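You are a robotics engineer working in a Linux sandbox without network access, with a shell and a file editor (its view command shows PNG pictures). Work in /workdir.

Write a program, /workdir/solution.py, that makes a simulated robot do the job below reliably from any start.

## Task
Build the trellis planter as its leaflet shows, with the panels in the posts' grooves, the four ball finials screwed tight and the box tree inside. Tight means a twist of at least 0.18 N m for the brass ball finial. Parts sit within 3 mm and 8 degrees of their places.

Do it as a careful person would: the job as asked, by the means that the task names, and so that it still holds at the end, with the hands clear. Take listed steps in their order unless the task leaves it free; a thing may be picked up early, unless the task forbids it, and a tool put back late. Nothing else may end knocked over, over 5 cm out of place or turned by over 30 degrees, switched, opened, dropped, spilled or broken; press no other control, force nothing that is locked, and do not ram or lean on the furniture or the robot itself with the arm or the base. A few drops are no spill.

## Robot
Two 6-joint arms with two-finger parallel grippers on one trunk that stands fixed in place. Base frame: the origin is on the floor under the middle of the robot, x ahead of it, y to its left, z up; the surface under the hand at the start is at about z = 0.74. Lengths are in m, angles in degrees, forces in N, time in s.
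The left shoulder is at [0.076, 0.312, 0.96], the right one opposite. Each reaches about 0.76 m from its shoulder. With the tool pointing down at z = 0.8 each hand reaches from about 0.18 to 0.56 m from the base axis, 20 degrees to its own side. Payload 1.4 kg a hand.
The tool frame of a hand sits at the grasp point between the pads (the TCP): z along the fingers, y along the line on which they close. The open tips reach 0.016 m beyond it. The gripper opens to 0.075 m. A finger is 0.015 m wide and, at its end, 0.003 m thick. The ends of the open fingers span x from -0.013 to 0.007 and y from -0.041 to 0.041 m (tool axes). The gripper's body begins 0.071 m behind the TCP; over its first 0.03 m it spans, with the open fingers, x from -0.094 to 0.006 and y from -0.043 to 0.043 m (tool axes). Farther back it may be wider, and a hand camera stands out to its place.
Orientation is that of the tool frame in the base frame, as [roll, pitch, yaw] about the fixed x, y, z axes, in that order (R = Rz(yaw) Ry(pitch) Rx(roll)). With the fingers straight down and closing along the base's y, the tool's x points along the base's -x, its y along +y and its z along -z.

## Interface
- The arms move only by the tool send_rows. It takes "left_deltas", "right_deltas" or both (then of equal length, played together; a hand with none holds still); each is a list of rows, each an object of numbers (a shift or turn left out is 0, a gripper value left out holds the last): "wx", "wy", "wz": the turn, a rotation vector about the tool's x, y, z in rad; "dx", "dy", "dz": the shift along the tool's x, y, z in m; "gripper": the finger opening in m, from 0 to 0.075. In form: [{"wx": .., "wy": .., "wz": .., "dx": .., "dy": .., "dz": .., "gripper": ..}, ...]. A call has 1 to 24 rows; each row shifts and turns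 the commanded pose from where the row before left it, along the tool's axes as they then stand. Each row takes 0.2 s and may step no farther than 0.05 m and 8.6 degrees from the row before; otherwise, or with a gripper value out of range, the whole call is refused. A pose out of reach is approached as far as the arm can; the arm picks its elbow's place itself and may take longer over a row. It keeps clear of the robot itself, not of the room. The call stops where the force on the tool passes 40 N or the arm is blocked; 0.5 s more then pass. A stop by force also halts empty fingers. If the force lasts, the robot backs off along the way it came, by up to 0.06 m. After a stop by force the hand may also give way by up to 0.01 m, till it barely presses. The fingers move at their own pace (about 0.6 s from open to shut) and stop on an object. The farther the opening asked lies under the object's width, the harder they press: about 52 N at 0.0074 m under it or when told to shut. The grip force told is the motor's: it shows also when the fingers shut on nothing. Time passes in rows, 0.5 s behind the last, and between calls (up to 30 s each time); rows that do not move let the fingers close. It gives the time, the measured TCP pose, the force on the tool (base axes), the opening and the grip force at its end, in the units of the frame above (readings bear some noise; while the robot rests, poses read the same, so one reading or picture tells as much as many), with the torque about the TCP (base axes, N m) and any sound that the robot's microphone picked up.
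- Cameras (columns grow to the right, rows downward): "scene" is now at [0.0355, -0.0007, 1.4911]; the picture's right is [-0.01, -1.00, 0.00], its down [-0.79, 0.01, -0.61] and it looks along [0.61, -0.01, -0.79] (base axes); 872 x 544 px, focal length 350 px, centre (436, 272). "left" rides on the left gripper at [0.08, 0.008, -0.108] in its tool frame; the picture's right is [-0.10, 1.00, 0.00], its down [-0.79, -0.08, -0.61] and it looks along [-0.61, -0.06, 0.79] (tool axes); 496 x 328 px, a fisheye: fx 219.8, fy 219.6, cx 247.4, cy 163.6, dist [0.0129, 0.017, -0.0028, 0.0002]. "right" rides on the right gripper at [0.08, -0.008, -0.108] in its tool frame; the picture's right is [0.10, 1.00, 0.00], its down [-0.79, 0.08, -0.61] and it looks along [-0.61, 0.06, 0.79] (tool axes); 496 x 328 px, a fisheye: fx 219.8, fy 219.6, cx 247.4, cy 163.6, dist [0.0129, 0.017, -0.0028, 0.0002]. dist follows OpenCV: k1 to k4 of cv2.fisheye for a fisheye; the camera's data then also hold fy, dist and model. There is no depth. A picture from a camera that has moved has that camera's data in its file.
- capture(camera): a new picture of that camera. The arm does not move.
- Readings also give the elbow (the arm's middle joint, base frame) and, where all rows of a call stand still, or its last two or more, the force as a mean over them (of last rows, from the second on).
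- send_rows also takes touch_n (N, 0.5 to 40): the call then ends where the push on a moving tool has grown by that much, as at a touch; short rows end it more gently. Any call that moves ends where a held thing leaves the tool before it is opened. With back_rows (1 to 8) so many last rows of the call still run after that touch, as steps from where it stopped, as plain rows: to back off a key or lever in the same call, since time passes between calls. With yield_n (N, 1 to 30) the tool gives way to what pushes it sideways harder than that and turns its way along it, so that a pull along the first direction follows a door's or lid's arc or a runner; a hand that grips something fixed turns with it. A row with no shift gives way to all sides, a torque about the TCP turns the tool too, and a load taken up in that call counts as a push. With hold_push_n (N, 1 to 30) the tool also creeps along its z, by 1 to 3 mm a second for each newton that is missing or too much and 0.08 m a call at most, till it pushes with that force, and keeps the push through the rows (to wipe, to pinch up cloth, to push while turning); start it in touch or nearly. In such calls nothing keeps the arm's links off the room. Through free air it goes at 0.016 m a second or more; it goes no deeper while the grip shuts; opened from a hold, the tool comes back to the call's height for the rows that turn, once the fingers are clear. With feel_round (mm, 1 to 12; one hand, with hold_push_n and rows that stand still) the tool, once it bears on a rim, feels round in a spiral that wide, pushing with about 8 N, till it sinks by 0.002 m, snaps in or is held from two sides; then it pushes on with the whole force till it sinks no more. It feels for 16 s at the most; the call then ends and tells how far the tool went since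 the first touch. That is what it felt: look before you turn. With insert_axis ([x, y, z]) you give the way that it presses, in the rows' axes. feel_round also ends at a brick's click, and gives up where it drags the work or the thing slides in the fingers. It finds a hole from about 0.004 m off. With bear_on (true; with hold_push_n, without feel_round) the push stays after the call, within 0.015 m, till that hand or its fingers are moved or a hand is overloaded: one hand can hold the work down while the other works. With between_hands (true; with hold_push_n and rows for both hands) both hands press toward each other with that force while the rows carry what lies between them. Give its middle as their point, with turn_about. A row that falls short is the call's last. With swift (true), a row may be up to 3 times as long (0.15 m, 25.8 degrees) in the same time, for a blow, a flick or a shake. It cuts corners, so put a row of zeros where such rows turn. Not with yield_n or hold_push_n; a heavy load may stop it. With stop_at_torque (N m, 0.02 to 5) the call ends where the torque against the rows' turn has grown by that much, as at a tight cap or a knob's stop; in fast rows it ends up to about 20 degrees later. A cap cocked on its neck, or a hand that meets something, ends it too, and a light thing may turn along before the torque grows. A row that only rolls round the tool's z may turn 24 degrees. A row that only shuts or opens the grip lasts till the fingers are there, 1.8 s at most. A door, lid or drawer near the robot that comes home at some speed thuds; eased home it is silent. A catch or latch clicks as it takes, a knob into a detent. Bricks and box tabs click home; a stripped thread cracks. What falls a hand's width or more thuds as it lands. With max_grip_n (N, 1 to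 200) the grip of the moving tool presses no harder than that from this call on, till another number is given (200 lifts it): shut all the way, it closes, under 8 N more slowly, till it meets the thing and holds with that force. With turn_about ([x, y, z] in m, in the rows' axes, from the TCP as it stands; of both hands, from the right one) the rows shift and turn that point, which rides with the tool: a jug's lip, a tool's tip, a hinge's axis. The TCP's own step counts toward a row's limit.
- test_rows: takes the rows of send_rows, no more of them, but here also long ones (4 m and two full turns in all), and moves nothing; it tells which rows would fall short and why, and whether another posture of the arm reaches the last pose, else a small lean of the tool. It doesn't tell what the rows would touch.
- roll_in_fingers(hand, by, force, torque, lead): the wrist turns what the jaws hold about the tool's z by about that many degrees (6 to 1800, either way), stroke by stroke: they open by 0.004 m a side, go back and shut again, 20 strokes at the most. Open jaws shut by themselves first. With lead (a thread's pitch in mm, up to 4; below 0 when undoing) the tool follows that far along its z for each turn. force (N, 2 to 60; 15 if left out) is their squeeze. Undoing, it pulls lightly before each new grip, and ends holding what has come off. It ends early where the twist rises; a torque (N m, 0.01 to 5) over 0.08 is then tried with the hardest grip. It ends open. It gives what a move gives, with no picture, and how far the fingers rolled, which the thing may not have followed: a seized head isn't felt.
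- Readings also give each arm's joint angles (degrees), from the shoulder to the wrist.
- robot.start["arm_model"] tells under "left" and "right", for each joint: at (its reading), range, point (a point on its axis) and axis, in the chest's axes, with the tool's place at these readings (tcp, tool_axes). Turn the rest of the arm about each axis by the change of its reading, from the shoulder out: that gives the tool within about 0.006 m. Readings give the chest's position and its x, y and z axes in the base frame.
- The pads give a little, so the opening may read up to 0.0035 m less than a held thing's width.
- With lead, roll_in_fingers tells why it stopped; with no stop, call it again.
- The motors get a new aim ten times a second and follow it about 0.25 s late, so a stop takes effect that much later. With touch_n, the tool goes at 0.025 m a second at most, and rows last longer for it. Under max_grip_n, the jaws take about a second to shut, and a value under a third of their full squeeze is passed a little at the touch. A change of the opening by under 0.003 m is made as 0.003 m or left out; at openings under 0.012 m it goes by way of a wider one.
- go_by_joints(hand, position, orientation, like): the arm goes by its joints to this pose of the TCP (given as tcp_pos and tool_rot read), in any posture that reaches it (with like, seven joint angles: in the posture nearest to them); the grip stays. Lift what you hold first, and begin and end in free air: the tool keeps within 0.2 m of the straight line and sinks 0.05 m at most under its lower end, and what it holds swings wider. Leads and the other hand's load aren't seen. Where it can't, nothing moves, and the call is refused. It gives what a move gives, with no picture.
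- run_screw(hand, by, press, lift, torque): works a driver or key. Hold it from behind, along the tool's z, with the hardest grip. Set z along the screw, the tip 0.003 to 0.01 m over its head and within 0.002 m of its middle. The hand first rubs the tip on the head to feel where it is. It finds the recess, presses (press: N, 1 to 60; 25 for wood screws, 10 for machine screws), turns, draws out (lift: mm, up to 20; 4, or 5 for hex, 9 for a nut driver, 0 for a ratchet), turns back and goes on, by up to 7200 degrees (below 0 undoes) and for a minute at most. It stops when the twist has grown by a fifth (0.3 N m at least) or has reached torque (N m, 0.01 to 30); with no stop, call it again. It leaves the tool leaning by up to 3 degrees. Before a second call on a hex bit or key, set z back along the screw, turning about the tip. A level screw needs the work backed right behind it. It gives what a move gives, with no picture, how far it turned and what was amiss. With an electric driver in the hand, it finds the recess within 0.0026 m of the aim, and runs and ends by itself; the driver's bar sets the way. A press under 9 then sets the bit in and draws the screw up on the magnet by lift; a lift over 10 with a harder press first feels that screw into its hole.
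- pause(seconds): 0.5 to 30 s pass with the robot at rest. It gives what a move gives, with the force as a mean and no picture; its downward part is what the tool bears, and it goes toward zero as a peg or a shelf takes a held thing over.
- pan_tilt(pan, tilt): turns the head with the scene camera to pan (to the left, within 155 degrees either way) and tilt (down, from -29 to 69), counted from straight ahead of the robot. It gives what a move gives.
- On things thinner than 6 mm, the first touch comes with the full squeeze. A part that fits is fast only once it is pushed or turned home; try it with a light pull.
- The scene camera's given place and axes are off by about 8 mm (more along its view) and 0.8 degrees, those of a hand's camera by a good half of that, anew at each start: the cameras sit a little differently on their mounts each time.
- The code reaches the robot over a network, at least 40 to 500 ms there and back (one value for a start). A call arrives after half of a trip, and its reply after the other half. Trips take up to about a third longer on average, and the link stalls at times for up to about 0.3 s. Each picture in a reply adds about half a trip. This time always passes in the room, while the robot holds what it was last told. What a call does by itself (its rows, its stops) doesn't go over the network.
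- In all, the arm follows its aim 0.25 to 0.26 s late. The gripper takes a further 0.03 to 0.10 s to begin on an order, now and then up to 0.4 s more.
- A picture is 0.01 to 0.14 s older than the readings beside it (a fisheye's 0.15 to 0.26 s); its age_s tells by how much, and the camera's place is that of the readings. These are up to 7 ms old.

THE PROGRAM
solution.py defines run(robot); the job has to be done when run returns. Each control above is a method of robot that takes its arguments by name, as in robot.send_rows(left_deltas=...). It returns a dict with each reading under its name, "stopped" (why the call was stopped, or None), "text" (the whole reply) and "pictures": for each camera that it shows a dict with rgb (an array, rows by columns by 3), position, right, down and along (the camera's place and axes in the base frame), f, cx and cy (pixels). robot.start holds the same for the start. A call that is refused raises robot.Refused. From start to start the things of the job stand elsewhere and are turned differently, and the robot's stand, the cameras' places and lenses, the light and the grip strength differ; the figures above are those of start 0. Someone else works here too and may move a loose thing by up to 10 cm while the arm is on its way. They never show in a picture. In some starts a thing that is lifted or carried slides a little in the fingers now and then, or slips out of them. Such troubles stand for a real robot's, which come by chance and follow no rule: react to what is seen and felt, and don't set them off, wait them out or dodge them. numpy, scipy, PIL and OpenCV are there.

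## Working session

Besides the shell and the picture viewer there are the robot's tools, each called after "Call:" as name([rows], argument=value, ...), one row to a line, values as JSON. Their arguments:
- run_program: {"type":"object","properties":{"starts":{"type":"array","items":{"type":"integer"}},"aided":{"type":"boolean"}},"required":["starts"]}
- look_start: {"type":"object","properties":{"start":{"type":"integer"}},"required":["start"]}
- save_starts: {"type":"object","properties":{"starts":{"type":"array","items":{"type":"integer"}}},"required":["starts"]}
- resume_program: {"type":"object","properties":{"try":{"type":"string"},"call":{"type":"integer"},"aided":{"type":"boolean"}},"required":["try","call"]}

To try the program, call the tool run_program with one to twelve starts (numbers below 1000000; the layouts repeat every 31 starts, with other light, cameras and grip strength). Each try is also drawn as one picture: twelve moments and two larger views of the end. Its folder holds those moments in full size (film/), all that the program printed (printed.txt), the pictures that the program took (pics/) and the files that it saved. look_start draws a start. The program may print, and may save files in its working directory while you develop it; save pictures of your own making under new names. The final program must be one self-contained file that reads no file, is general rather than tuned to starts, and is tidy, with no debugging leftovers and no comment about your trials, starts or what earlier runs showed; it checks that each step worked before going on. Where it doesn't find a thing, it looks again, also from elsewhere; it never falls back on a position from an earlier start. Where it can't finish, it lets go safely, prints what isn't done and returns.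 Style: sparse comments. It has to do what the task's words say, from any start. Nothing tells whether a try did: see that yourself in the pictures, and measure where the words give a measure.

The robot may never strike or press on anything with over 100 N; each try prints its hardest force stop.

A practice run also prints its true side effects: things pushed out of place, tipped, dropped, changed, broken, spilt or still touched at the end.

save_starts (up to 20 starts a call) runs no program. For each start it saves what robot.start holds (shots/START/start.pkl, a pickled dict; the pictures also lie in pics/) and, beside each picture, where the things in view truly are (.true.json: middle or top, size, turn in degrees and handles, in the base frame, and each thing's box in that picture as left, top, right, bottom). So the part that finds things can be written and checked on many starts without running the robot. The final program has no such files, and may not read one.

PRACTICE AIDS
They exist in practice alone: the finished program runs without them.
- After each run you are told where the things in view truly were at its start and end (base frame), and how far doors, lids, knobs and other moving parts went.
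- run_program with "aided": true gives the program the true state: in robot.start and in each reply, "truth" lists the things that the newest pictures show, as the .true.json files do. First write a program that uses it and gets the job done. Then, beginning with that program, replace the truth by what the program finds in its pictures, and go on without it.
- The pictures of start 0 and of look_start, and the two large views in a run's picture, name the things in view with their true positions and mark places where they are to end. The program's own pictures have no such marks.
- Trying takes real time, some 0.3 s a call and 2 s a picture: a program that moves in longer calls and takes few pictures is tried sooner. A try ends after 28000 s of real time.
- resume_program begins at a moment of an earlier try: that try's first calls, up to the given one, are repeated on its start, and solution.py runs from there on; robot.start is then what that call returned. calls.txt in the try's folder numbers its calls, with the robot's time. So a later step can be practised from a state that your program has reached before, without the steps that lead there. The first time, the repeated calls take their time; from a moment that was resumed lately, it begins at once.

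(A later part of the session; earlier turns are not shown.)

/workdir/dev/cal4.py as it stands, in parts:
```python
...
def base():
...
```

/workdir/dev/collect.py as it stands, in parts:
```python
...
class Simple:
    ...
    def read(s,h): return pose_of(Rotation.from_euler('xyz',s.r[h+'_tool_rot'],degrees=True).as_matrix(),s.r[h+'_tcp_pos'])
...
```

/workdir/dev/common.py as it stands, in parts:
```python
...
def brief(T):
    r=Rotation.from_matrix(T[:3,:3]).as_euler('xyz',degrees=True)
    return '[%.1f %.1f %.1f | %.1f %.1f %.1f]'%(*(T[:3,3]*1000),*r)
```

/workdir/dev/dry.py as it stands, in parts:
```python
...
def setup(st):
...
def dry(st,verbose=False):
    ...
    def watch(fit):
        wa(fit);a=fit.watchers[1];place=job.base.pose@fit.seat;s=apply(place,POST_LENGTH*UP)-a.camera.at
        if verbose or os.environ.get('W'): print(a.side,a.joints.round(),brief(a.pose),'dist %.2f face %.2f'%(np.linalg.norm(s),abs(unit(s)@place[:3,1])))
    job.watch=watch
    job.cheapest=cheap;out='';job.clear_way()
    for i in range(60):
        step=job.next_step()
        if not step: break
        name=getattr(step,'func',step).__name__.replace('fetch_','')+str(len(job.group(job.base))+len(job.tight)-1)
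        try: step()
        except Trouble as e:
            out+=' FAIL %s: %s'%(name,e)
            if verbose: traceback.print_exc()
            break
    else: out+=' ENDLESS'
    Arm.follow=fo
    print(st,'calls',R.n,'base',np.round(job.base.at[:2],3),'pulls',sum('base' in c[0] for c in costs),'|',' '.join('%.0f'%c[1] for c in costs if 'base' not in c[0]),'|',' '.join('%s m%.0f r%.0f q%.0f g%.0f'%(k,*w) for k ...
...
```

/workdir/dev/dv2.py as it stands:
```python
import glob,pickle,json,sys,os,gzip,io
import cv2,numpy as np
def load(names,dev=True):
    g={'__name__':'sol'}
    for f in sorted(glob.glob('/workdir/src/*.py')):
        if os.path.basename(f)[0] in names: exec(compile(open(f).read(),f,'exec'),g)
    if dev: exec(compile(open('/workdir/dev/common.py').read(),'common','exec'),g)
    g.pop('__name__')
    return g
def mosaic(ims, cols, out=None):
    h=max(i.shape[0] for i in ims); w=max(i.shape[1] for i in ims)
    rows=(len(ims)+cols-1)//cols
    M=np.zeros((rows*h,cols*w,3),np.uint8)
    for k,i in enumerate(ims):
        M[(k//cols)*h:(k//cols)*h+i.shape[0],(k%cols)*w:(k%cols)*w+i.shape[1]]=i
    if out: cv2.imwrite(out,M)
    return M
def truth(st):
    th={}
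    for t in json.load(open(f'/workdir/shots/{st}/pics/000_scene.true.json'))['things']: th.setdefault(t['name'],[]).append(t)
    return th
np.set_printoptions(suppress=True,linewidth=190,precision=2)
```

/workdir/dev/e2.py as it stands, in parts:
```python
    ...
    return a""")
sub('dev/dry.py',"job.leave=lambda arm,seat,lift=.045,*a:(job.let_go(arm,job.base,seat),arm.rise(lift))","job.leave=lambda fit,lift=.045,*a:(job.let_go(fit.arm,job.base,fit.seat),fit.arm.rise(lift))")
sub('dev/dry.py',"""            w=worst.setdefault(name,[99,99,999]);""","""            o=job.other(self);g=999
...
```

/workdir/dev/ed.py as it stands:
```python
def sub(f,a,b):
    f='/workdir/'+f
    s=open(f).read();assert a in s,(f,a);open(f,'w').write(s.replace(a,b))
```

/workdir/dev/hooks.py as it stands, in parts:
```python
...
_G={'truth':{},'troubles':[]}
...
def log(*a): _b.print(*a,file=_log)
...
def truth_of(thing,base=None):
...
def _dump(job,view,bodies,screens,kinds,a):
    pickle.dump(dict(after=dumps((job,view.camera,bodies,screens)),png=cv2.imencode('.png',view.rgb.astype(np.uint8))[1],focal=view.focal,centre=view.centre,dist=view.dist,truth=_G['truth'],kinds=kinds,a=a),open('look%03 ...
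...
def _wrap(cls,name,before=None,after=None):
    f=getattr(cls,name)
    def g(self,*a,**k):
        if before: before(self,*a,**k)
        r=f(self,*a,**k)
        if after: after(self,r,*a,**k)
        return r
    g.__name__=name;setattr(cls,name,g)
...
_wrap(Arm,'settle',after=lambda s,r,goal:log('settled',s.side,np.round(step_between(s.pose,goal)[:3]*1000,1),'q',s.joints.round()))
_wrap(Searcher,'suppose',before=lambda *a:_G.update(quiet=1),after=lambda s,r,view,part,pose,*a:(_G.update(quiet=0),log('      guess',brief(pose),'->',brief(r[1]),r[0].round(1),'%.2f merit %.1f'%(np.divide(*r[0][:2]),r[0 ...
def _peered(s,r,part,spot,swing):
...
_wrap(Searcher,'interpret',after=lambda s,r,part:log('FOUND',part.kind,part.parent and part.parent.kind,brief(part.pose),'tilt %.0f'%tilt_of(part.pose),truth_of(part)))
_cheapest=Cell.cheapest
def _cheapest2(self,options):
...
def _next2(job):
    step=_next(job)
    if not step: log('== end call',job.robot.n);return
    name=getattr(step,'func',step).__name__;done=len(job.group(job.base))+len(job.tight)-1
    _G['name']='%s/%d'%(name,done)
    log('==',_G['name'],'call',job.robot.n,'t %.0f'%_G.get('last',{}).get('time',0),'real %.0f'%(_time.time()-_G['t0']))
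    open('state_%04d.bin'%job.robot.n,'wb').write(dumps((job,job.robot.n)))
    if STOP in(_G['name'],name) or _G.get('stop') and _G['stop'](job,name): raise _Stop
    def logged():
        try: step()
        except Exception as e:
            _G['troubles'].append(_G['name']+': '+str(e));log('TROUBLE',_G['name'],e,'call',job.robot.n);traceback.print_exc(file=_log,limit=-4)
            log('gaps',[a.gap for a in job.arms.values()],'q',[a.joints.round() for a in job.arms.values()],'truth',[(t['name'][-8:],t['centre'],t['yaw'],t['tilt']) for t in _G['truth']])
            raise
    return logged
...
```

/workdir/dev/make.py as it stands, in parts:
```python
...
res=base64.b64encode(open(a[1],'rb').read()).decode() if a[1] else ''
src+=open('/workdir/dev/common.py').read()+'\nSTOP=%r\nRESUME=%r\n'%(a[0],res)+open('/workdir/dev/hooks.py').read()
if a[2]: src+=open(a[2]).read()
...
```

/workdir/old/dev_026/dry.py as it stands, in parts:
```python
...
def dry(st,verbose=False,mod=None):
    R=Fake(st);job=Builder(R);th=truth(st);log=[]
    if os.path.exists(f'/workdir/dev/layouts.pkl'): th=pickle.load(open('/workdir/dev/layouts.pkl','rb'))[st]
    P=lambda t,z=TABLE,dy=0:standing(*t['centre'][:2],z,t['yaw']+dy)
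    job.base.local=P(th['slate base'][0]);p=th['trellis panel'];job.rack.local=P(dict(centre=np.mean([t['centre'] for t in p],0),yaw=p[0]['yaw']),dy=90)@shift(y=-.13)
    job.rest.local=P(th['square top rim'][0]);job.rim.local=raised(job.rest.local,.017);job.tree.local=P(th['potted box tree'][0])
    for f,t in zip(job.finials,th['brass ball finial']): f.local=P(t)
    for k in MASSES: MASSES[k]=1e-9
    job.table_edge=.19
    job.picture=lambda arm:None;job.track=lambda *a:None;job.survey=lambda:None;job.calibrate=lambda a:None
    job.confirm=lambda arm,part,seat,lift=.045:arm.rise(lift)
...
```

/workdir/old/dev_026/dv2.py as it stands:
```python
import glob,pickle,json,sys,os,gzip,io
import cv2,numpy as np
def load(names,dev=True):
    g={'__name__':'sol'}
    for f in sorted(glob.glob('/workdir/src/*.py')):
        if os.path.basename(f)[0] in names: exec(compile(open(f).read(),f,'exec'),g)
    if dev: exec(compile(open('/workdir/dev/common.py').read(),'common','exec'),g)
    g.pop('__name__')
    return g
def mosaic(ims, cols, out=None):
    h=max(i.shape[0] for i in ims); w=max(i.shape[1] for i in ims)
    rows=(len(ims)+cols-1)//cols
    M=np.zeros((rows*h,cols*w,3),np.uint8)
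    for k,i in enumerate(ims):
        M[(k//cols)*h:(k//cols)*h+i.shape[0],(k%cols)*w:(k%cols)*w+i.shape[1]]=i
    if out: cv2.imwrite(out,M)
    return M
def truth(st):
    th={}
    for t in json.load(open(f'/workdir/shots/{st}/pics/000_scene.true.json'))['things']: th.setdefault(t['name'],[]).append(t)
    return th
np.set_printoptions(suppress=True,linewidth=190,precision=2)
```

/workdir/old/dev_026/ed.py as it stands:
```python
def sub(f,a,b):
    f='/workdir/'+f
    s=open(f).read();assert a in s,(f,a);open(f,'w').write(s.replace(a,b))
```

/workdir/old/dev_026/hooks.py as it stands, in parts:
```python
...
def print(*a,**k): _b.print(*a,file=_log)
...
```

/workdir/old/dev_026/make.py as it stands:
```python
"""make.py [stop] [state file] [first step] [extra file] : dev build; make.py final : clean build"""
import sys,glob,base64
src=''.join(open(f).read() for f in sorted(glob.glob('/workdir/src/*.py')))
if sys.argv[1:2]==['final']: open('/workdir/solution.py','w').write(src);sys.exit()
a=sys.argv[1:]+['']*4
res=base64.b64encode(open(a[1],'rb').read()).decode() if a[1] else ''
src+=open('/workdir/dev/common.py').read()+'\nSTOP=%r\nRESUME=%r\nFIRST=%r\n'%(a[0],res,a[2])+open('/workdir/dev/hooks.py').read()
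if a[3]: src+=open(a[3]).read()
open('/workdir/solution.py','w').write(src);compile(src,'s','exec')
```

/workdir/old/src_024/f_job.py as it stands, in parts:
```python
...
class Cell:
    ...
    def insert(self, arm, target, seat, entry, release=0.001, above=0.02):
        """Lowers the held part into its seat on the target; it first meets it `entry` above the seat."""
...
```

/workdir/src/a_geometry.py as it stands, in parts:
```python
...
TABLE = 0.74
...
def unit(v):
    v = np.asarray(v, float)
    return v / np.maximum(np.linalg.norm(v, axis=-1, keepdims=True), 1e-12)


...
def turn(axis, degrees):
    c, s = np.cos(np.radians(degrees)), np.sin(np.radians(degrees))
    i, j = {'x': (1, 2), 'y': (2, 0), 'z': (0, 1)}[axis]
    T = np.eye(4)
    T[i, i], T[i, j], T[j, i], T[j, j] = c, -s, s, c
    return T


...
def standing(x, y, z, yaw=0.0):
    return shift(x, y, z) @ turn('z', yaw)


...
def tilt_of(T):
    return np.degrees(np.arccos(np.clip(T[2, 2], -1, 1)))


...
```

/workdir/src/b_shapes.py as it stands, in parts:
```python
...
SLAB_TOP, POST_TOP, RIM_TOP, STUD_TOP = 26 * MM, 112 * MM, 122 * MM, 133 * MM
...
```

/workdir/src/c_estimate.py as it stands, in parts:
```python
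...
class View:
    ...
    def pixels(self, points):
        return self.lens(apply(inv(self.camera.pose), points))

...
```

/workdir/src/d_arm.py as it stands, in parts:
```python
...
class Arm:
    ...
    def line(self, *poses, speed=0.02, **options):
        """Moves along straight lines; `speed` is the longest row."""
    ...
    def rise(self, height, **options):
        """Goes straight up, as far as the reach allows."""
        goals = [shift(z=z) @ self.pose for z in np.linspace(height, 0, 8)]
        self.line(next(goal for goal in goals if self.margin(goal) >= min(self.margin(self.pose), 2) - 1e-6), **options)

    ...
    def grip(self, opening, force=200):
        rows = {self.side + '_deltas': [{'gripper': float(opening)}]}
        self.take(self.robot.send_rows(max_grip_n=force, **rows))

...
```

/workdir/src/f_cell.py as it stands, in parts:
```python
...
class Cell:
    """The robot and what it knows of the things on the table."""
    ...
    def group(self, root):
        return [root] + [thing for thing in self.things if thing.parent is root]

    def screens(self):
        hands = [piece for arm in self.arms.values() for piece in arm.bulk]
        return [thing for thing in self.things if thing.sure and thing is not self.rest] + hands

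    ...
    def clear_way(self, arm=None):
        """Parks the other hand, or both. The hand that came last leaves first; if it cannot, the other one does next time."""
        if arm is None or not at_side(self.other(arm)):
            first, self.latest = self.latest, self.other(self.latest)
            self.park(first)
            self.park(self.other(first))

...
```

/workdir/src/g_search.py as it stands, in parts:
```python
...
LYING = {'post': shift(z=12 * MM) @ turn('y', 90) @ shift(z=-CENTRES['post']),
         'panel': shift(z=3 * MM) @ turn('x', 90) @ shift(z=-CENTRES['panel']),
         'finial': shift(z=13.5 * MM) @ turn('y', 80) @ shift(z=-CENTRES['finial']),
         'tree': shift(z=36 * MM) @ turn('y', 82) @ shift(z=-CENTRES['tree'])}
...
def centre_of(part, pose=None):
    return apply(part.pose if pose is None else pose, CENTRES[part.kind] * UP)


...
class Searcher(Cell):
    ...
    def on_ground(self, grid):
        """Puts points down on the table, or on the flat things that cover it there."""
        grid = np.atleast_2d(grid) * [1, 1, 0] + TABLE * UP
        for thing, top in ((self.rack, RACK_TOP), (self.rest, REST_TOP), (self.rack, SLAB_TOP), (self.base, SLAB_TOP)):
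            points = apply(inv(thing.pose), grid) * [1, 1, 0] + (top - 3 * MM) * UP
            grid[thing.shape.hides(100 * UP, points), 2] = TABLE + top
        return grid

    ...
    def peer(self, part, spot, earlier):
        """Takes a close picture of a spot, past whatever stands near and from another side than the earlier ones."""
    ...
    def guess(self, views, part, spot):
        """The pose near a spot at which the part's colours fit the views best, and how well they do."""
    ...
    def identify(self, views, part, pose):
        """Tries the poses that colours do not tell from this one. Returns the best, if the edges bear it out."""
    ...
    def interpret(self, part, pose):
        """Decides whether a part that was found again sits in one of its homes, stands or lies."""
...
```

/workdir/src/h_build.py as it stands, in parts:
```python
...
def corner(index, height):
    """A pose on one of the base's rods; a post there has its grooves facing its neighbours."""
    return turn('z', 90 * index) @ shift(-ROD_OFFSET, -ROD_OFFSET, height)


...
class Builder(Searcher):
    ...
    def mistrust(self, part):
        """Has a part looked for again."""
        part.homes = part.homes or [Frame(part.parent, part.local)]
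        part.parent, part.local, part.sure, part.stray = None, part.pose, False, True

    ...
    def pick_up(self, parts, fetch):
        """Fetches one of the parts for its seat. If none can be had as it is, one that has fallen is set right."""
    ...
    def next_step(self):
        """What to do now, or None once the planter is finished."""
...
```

```bash
cd /workdir; sed -n 70,100p dev/dry.py; python - <<'E'
import sys;sys.path.insert(0,'/workdir/dev')
from ed import sub
s=open('/workdir/dev/hooks.py').read()
a=s.index("_wrap(Searcher,'suppose'");b=s.index("_cheapest=Cell.cheapest")
s=s[:a]+'''_wrap(Searcher,'suppose',before=lambda *a:_G.update(quiet=1),after=lambda s,r,views,part,pose,*a:(_G.update(quiet=0),log('      fit',brief(pose),'->',brief(r[2]),'%.2f merit %.1f'%(r[1],r[0]))))
_wrap(Searcher,'guess',after=lambda s,r,views,part,spot:log('   guess',centre_of(part,r[0]).round(3),'tilt %.0f score %.2f'%(tilt_of(r[0]),r[1])))
def _peered(s,r,part,spot,earlier):
    arm=s.latest
    _G['k']+=1;log('peer',_G['k'],arm.side,spot.round(3),brief(arm.pose));_dump(s,r,[part],s.screens(),'peer',0)
_wrap(Searcher,'peer',after=_peered)
_wrap(Searcher,'interpret',after=lambda s,r,part,pose:log('FOUND',part.kind,part.parent and part.parent.kind,brief(part.pose),'tilt %.0f'%tilt_of(part.pose),truth_of(part)))
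_wrap(Searcher,'stand_up',before=lambda s,part:log('STAND_UP',part.kind))
'''+s[b:]
s=s.replace("""    name=getattr(step,'func',step).__name__;done""","""    name=getattr(step,'func',step).__name__
    if name=='pick_up': name=step.args[1].__name__
    done""")
open('/workdir/dev/hooks.py','w').write(s)
sub('dev/dry.py',"name=getattr(step,'func',step).__name__.replace","name=(step.args[1] if getattr(step,'func',step).__name__=='pick_up' else getattr(step,'func',step)).__name__.replace")
E
cat > dev/x_drop2.py <<'E'

def scenario(job):
    import random
    rnd=random.Random(int(round(job.robot.start['left_tcp_pos'][0]*1e4))+SEED)
    S=dict(i=0,t=0,dropped=[],out=[])
    loose=job.loose
    Builder.__getstate__=lambda s:{k:v for k,v in s.__dict__.items() if k!='loose'}
    job.tight=list(job.finials)
    now=lambda:_G.get('last',{}).get('time',0)
    def loose2(k):
        if S['i']>=len(PLAN) or k!=PLAN[S['i']][0]: return []
        return loose(k)
    job.loose=loose2
    ap=Builder.approach
    def drop(self,arm,seat,height):
        p=arm.held
        if p not in S['dropped'] and sum(q.kind==p.kind for q in S['dropped'])<PLAN[S['i']][2]:
            S['dropped'].append(p);h=rnd.choice((0,0.03,0.06,0.09) if p.kind!='tree' else (0.02,0.06,0.1));log('DROP',p.kind,h)
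            S['t']=now()
            arm.rise(h+0.002);arm.grip(min(arm.gap+0.004,0.075));arm.grip(min(arm.gap+0.012,0.075));arm.rise(0.02,free=False);arm.grip(0)
            arm.line(arm.pose)
        if p.kind=='panel': log('RETAKEN panel');S['out'].append('panel retaken');_b.print(S['out']);raise _Stop
        return ap(self,arm,seat,height)
    Builder.approach=drop
    ns=Builder.next_step
    def ns2(job):
        while S['i']<len(PLAN):
            kind,count,_=PLAN[S['i']];n=sum(t.kind==kind for t in job.group(job.base))
            late=S['dropped'] and S['dropped'][-1].kind==kind and S['dropped'][-1].parent is not job.base and now()-S['t']>(200 if kind=='panel' else 480)
            if (n<count and not late) or any(a.held for a in job.arms.values()): break
            S['out'].append('%s %d/%d'%(kind,n,count));S['i']+=1;job.failures=0
        if S['i']>=len(PLAN) or now()>2500: _b.print(S['out']);raise _Stop
        return ns(job)
    Builder.next_step=ns2
SEED=1
PLAN=[('post',4,3),('rim',1,1),('finial',1,1),('tree',1,1),('panel',1,1)]
E
cd dev; time python dry.py 2>&1 | cut -c1-220
```

```text
            out+=' FAIL %s: %s'%(name,e)
            if verbose: traceback.print_exc()
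            break
    else: out+=' ENDLESS'
    Arm.follow=fo
    print(st,'calls',R.n,'base',np.round(job.base.at[:2],3),'pulls',sum('base' in c[0] for c in costs),'|',' '.join('%.0f'%c[1] for c in costs if 'base' not in c[0]),'|',' '.join('%s m%.0f r%.0f q%.0f g%.0f'%(k,*w) for k,w in worst.items() if w[0]<2 or w[1]<4 or w[2]<33 or w[3]<45),out,flush=True)
if __name__=='__main__':
    sts=[int(x) for x in sys.argv[1:]] or range(31)
    for st in sts: dry(st,len(sts)==1)
0 calls 379 base [0.32 0.04] pulls 1 | 3 3 4 7 4 6 2 6 20 17 44 13 0 0 5 6 11 45 36 39 30 0 |  
1 calls 385 base [0.32 0.02] pulls 1 | 5 3 3 3 2 26 2 6 7 7 4 13 0 0 5 5 5 42 35 40 32 2 |  
2 calls 379 base [0.32 0.03] pulls 1 | 3 3 3 5 2 24 2 6 4 12 5 7 1 0 5 5 5 35 43 31 39 0 |  
3 calls 389 base [0.32 0.02] pulls 2 | 3 3 3 5 2 26 2 6 4 13 7 7 0 5 0 5 5 42 35 40 32 2 |  
4 calls 389 base [0.32 0.02] pulls 2 | 3 3 3 6 2 24 2 6 7 7 4 12 0 0 5 5 5 42 35 40 32 4 |  
5 calls 380 base [0.32 0.03] pulls 1 | 3 3 5 7 2 22 5 6 2 6 20 11 0 0 5 5 5 43 35 39 31 2 |  
6 calls 381 base [0.32 0.03] pulls 1 | 3 3 3 6 2 23 2 6 6 7 28 13 1 5 5 8 17 35 43 31 39 0 |  
7 calls 380 base [0.32 0.03] pulls 1 | 3 3 3 5 2 26 2 7 5 7 10 14 1 0 5 11 12 35 43 31 39 2 |  
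8 calls 385 base [0.32 0.02] pulls 1 | 3 3 3 5 2 24 7 7 2 6 4 12 0 5 0 5 8 42 35 40 32 2 |  
9 calls 394 base [0.32 0.03] pulls 2 | 3 3 3 6 2 26 2 7 4 14 20 7 1 0 5 5 20 43 35 39 31 2 |  
10 calls 379 base [0.32 0.03] pulls 1 | 3 3 3 5 2 23 2 6 4 12 5 6 0 0 11 5 8 43 35 39 31 0 |  
11 calls 378 base [0.32 0.02] pulls 1 | 3 3 3 5 2 26 2 7 4 13 7 7 0 5 0 5 5 35 42 32 40 0 |  
12 calls 394 base [0.32 0.02] pulls 2 | 3 3 4 6 7 7 2 7 4 19 29 14 0 0 6 5 6 35 42 32 40 0 |  
13 calls 389 base [0.32 0.02] pulls 2 | 3 3 6 8 2 26 2 6 7 7 19 13 0 0 5 5 14 35 42 32 40 2 |  
14 calls 386 base [0.32 0.02] pulls 2 | 3 3 4 6 2 26 7 7 4 12 26 6 0 0 5 5 11 42 35 40 32 2 |  
15 calls 390 base [0.32 0.02] pulls 2 | 3 3 3 5 2 24 2 6 4 12 7 7 0 0 5 5 5 35 42 32 40 0 |  
16 calls 384 base [0.32 0.03] pulls 1 | 3 3 3 5 2 23 2 6 4 12 5 6 1 0 8 6 11 35 43 31 39 0 |  
17 calls 385 base [0.32 0.06] pulls 1 | 3 3 3 5 2 21 3 14 2 6 2 6 1 2 5 12 6 37 47 29 38 0 |  
18 calls 391 base [0.32 0.03] pulls 2 | 3 3 3 5 2 25 2 6 5 7 4 13 0 0 6 5 22 35 43 31 39 0 |  
19 calls 376 base [0.32 0.02] pulls 1 | 3 3 3 5 2 24 2 6 4 11 7 7 0 0 5 11 5 35 42 32 40 0 |  
20 calls 391 base [0.32 0.02] pulls 2 | 3 3 3 5 2 26 2 6 4 13 7 7 0 10 5 0 5 35 42 32 40 0 |  
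21 calls 392 base [0.32 0.02] pulls 2 | 3 3 3 5 2 25 2 6 4 13 7 7 0 0 5 5 10 35 42 32 40 0 |  
22 calls 380 base [0.32 0.02] pulls 1 | 3 3 3 5 2 24 2 6 4 12 7 7 0 1 12 12 6 35 42 32 40 0 |  
23 calls 381 base [0.32 0.02] pulls 1 | 5 3 3 3 2 26 2 6 4 13 7 7 0 0 10 5 5 42 35 40 32 0 |  m2 r99 q80 g999 
24 calls 378 base [0.32 0.03] pulls 1 | 3 3 3 5 2 22 2 6 4 12 5 6 1 0 6 5 11 43 35 39 31 0 |  
25 calls 380 base [0.32 0.02] pulls 1 | 3 3 3 5 2 25 2 6 4 12 7 7 0 0 5 5 5 35 42 32 40 0 |  
26 calls 378 base [0.33 0.07] pulls 1 | 3 3 5 3 2 22 3 14 2 6 2 7 2 0 5 12 6 47 37 38 29 0 |  
27 calls 383 base [0.32 0.05] pulls 1 | 3 3 6 8 2 22 2 6 3 6 19 14 1 0 12 5 6 37 47 30 38 2 |  
28 calls 390 base [0.32 0.02] pulls 2 | 3 3 3 5 2 26 2 7 7 7 17 14 0 5 0 5 5 42 35 40 32 4 |  
29 calls 388 base [0.32 0.02] pulls 2 | 3 4 6 11 2 25 2 6 7 7 21 13 0 0 5 5 6 35 42 32 40 4 |  
30 calls 379 base [0.32 0.02] pulls 1 | 3 3 3 5 7 7 2 6 4 21 27 13 0 0 5 11 6 35 42 32 40 2 |  
real	9m2.411s
user	8m41.967s
sys	0m12.603s
```

```bash
cd /workdir/dev; cat > t25.py <<'E'
from dry import *
import warnings;warnings.simplefilter('ignore')
R,job=setup(3);job.base.local=standing(.32,.025,TABLE,0);job.site=job.base.at;job.clear_way()
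job.picture=lambda arm,kind=View:kind(R.start['pictures'][arm.side],arm.camera)
post=job.loose('post')[0];panel=job.loose('panel')[0]
for part in (post,panel,job.rim,job.finials[0],job.tree):
    t0=time.time();views=[]
    for _ in range(3):
        views.append(job.peer(part,job.on_ground(part.at)[0] if not views else centre_of(part),views));a=job.latest
        print(part.kind,a.side,brief(a.pose),'sight',unit(a.camera.at-centre_of(part)),'dist %.2f'%np.linalg.norm(a.camera.at-centre_of(part)),'px',views[-1].pixels(centre_of(part)).round(),'%.1fs'%(time.time()-t0))
    print(job.guess(views,part,part.at)[1],job.identify(views,part,part.pose))
job.mistrust(post);job.interpret(post,standing(.422,-.037,TABLE,171));print(post.parent,brief(post.pose))
for i,p in enumerate(job.loose('post')[1:]): p.parent,p.local=job.base,corner(i,SLAB_TOP)
for _ in range(2):
    st=job.next_step();st();a=[a for a in job.arms.values() if a.held][0];print(a.errand.func.__name__,brief(a.pose));a.errand();print(brief(post.pose));post.sure=True
job.mistrust(job.tree);job.interpret(job.tree,standing(.5,-.25,TABLE,-34)@LYING['tree']@turn('z',37));t0=time.time()
job.pick_up([job.tree],job.fetch_tree);a=[a for a in job.arms.values() if a.held][0];print(a.errand.func.__name__,brief(a.pose),time.time()-t0);a.errand();print(brief(job.tree.pose))
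E
python t25.py 2>&1 | cut -c1-200
```

```text
post left [379.3 209.1 868.2 | 180.0 20.0 165.3] sight [-0.65  0.17  0.74] dist 0.20 px [255. 103.] 0.3s
post right [378.1 182.6 885.7 | 180.0 35.0 -124.1] sight [-0.43 -0.64  0.64] dist 0.21 px [241.  76.] 0.5s
post left [427.4 196.5 885.6 | -180.0 -0.0 165.3] sight [-0.25  0.07  0.97] dist 0.21 px [253.  76.] 0.8s
-0.017802620253254037 None
panel left [337.0 323.6 895.2 | 180.0 20.0 -173.7] sight [-0.62 -0.07  0.78] dist 0.23 px [254.  90.] 0.2s
panel left [355.0 342.1 895.2 | 180.0 20.0 116.3] sight [-0.26  0.52  0.82] dist 0.22 px [252.  76.] 0.4s
panel left [370.7 320.3 895.2 | 180.0 20.0 -103.7] sight [-0.14 -0.56  0.82] dist 0.22 px [253.  76.] 0.7s
0.36505770683288574 None
rim right [454.7 -200.0 933.2 | -180.0 20.0 -166.8] sight [-0.57 -0.13  0.81] dist 0.30 px [241.  78.] 0.2s
rim left [426.4 -103.1 933.3 | 180.0 35.0 133.0] sight [-0.52  0.56  0.64] dist 0.33 px [252.  76.] 0.5s
rim right [505.0 -251.7 933.3 | -180.0 20.0 -96.8] sight [-0.07 -0.57  0.82] dist 0.30 px [241.  76.] 0.7s
-0.453028575827678 None
finial right [325.6 -167.8 805.7 | 180.0 35.0 -154.9] sight [-0.75 -0.35  0.57] dist 0.16 px [239.  97.] 0.3s
finial left [336.1 -183.2 816.0 | 180.0 35.0 154.8] sight [-0.69  0.33  0.64] dist 0.15 px [253.  76.] 0.5s
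finial right [329.1 -162.4 815.9 | -180.0 35.0 -119.9] sight [-0.38 -0.67  0.64] dist 0.15 px [241.  76.] 0.8s
-0.2390549679597219 None
tree right [475.4 -244.0 966.5 | 180.0 35.0 -173.3] sight [-0.83 -0.1   0.54] dist 0.38 px [239. 102.] 0.2s
tree right [562.0 -162.0 969.1 | -180.0 35.0 151.7] sight [-0.68  0.36  0.64] dist 0.33 px [241.  76.] 0.4s
tree right [571.1 -307.0 969.0 | -180.0 35.0 -138.3] sight [-0.57 -0.51  0.64] dist 0.33 px [241.  76.] 0.6s
-1.0 None
None [422.0 -37.0 740.0 | 0.0 0.0 171.0]
slide_in [419.1 -36.6 842.2 | -180.0 15.0 171.0]
[264.0 81.0 766.0 | 0.0 0.0 -90.0]
slide_in [365.2 339.5 854.9 | -180.0 10.0 107.0]
[264.0 81.0 766.0 | 0.0 0.0 -90.0]
set_down [583.6 -311.9 819.3 | 179.1 21.8 -149.0] 0.4158437252044678
[329.7 -388.5 767.6 | -0.0 82.0 -120.0]
```

```bash
cd /workdir && ls && wc -l src/*.py && cat dev/x_drop2.py && cat dev/make.py
```

```text
dev
kin.py
old
pics
runs
shots
solution.py
src
start0
tools.py
v
   172 src/a_geometry.py
   255 src/b_shapes.py
   345 src/c_estimate.py
   223 src/d_arm.py
    94 src/e_survey.py
   272 src/f_cell.py
   302 src/g_search.py
   456 src/h_build.py
  2119 total

def scenario(job):
    import random
    rnd=random.Random(int(round(job.robot.start['left_tcp_pos'][0]*1e4))+SEED)
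    S=dict(i=0,t=0,dropped=[],out=[])
    loose=job.loose
    Builder.__getstate__=lambda s:{k:v for k,v in s.__dict__.items() if k!='loose'}
    job.tight=list(job.finials)
    now=lambda:_G.get('last',{}).get('time',0)
    def loose2(k):
        if S['i']>=len(PLAN) or k!=PLAN[S['i']][0]: return []
        return loose(k)
    job.loose=loose2
    ap=Builder.approach
    def drop(self,arm,seat,height):
        p=arm.held
        if p not in S['dropped'] and sum(q.kind==p.kind for q in S['dropped'])<PLAN[S['i']][2]:
            S['dropped'].append(p);h=rnd.choice((0,0.03,0.06,0.09) if p.kind!='tree' else (0.02,0.06,0.1));log('DROP',p.kind,h)
            S['t']=now()
            arm.rise(h+0.002);arm.grip(min(arm.gap+0.004,0.075));arm.grip(min(arm.gap+0.012,0.075));arm.rise(0.02,free=False);arm.grip(0)
            arm.line(arm.pose)
        if p.kind=='panel': log('RETAKEN panel');S['out'].append('panel retaken');_b.print(S['out']);raise _Stop
        return ap(self,arm,seat,height)
    Builder.approach=drop
    ns=Builder.next_step
    def ns2(job):
        while S['i']<len(PLAN):
            kind,count,_=PLAN[S['i']];n=sum(t.kind==kind for t in job.group(job.base))
            late=S['dropped'] and S['dropped'][-1].kind==kind and S['dropped'][-1].parent is not job.base and now()-S['t']>(200 if kind=='panel' else 480)
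            if (n<count and not late) or any(a.held for a in job.arms.values()): break
            S['out'].append('%s %d/%d'%(kind,n,count));S['i']+=1;job.failures=0
        if S['i']>=len(PLAN) or now()>2500: _b.print(S['out']);raise _Stop
        return ns(job)
    Builder.next_step=ns2
SEED=1
PLAN=[('post',4,3),('rim',1,1),('finial',1,1),('tree',1,1),('panel',1,1)]
"""make.py [stop] [state file] [extra file] : dev build; make.py final : clean build"""
import sys,glob,base64
src=''.join(open(f).read() for f in sorted(glob.glob('/workdir/src/*.py')))
if sys.argv[1:2]==['final']: open('/workdir/solution.py','w').write(src);sys.exit()
a=sys.argv[1:]+['']*4
res=base64.b64encode(open(a[1],'rb').read()).decode() if a[1] else ''
src+=open('/workdir/dev/common.py').read()+'\nSTOP=%r\nRESUME=%r\n'%(a[0],res)+open('/workdir/dev/hooks.py').read()
if a[2]: src+=open(a[2]).read()
open('/workdir/solution.py','w').write(src);compile(src,'s','exec')
```

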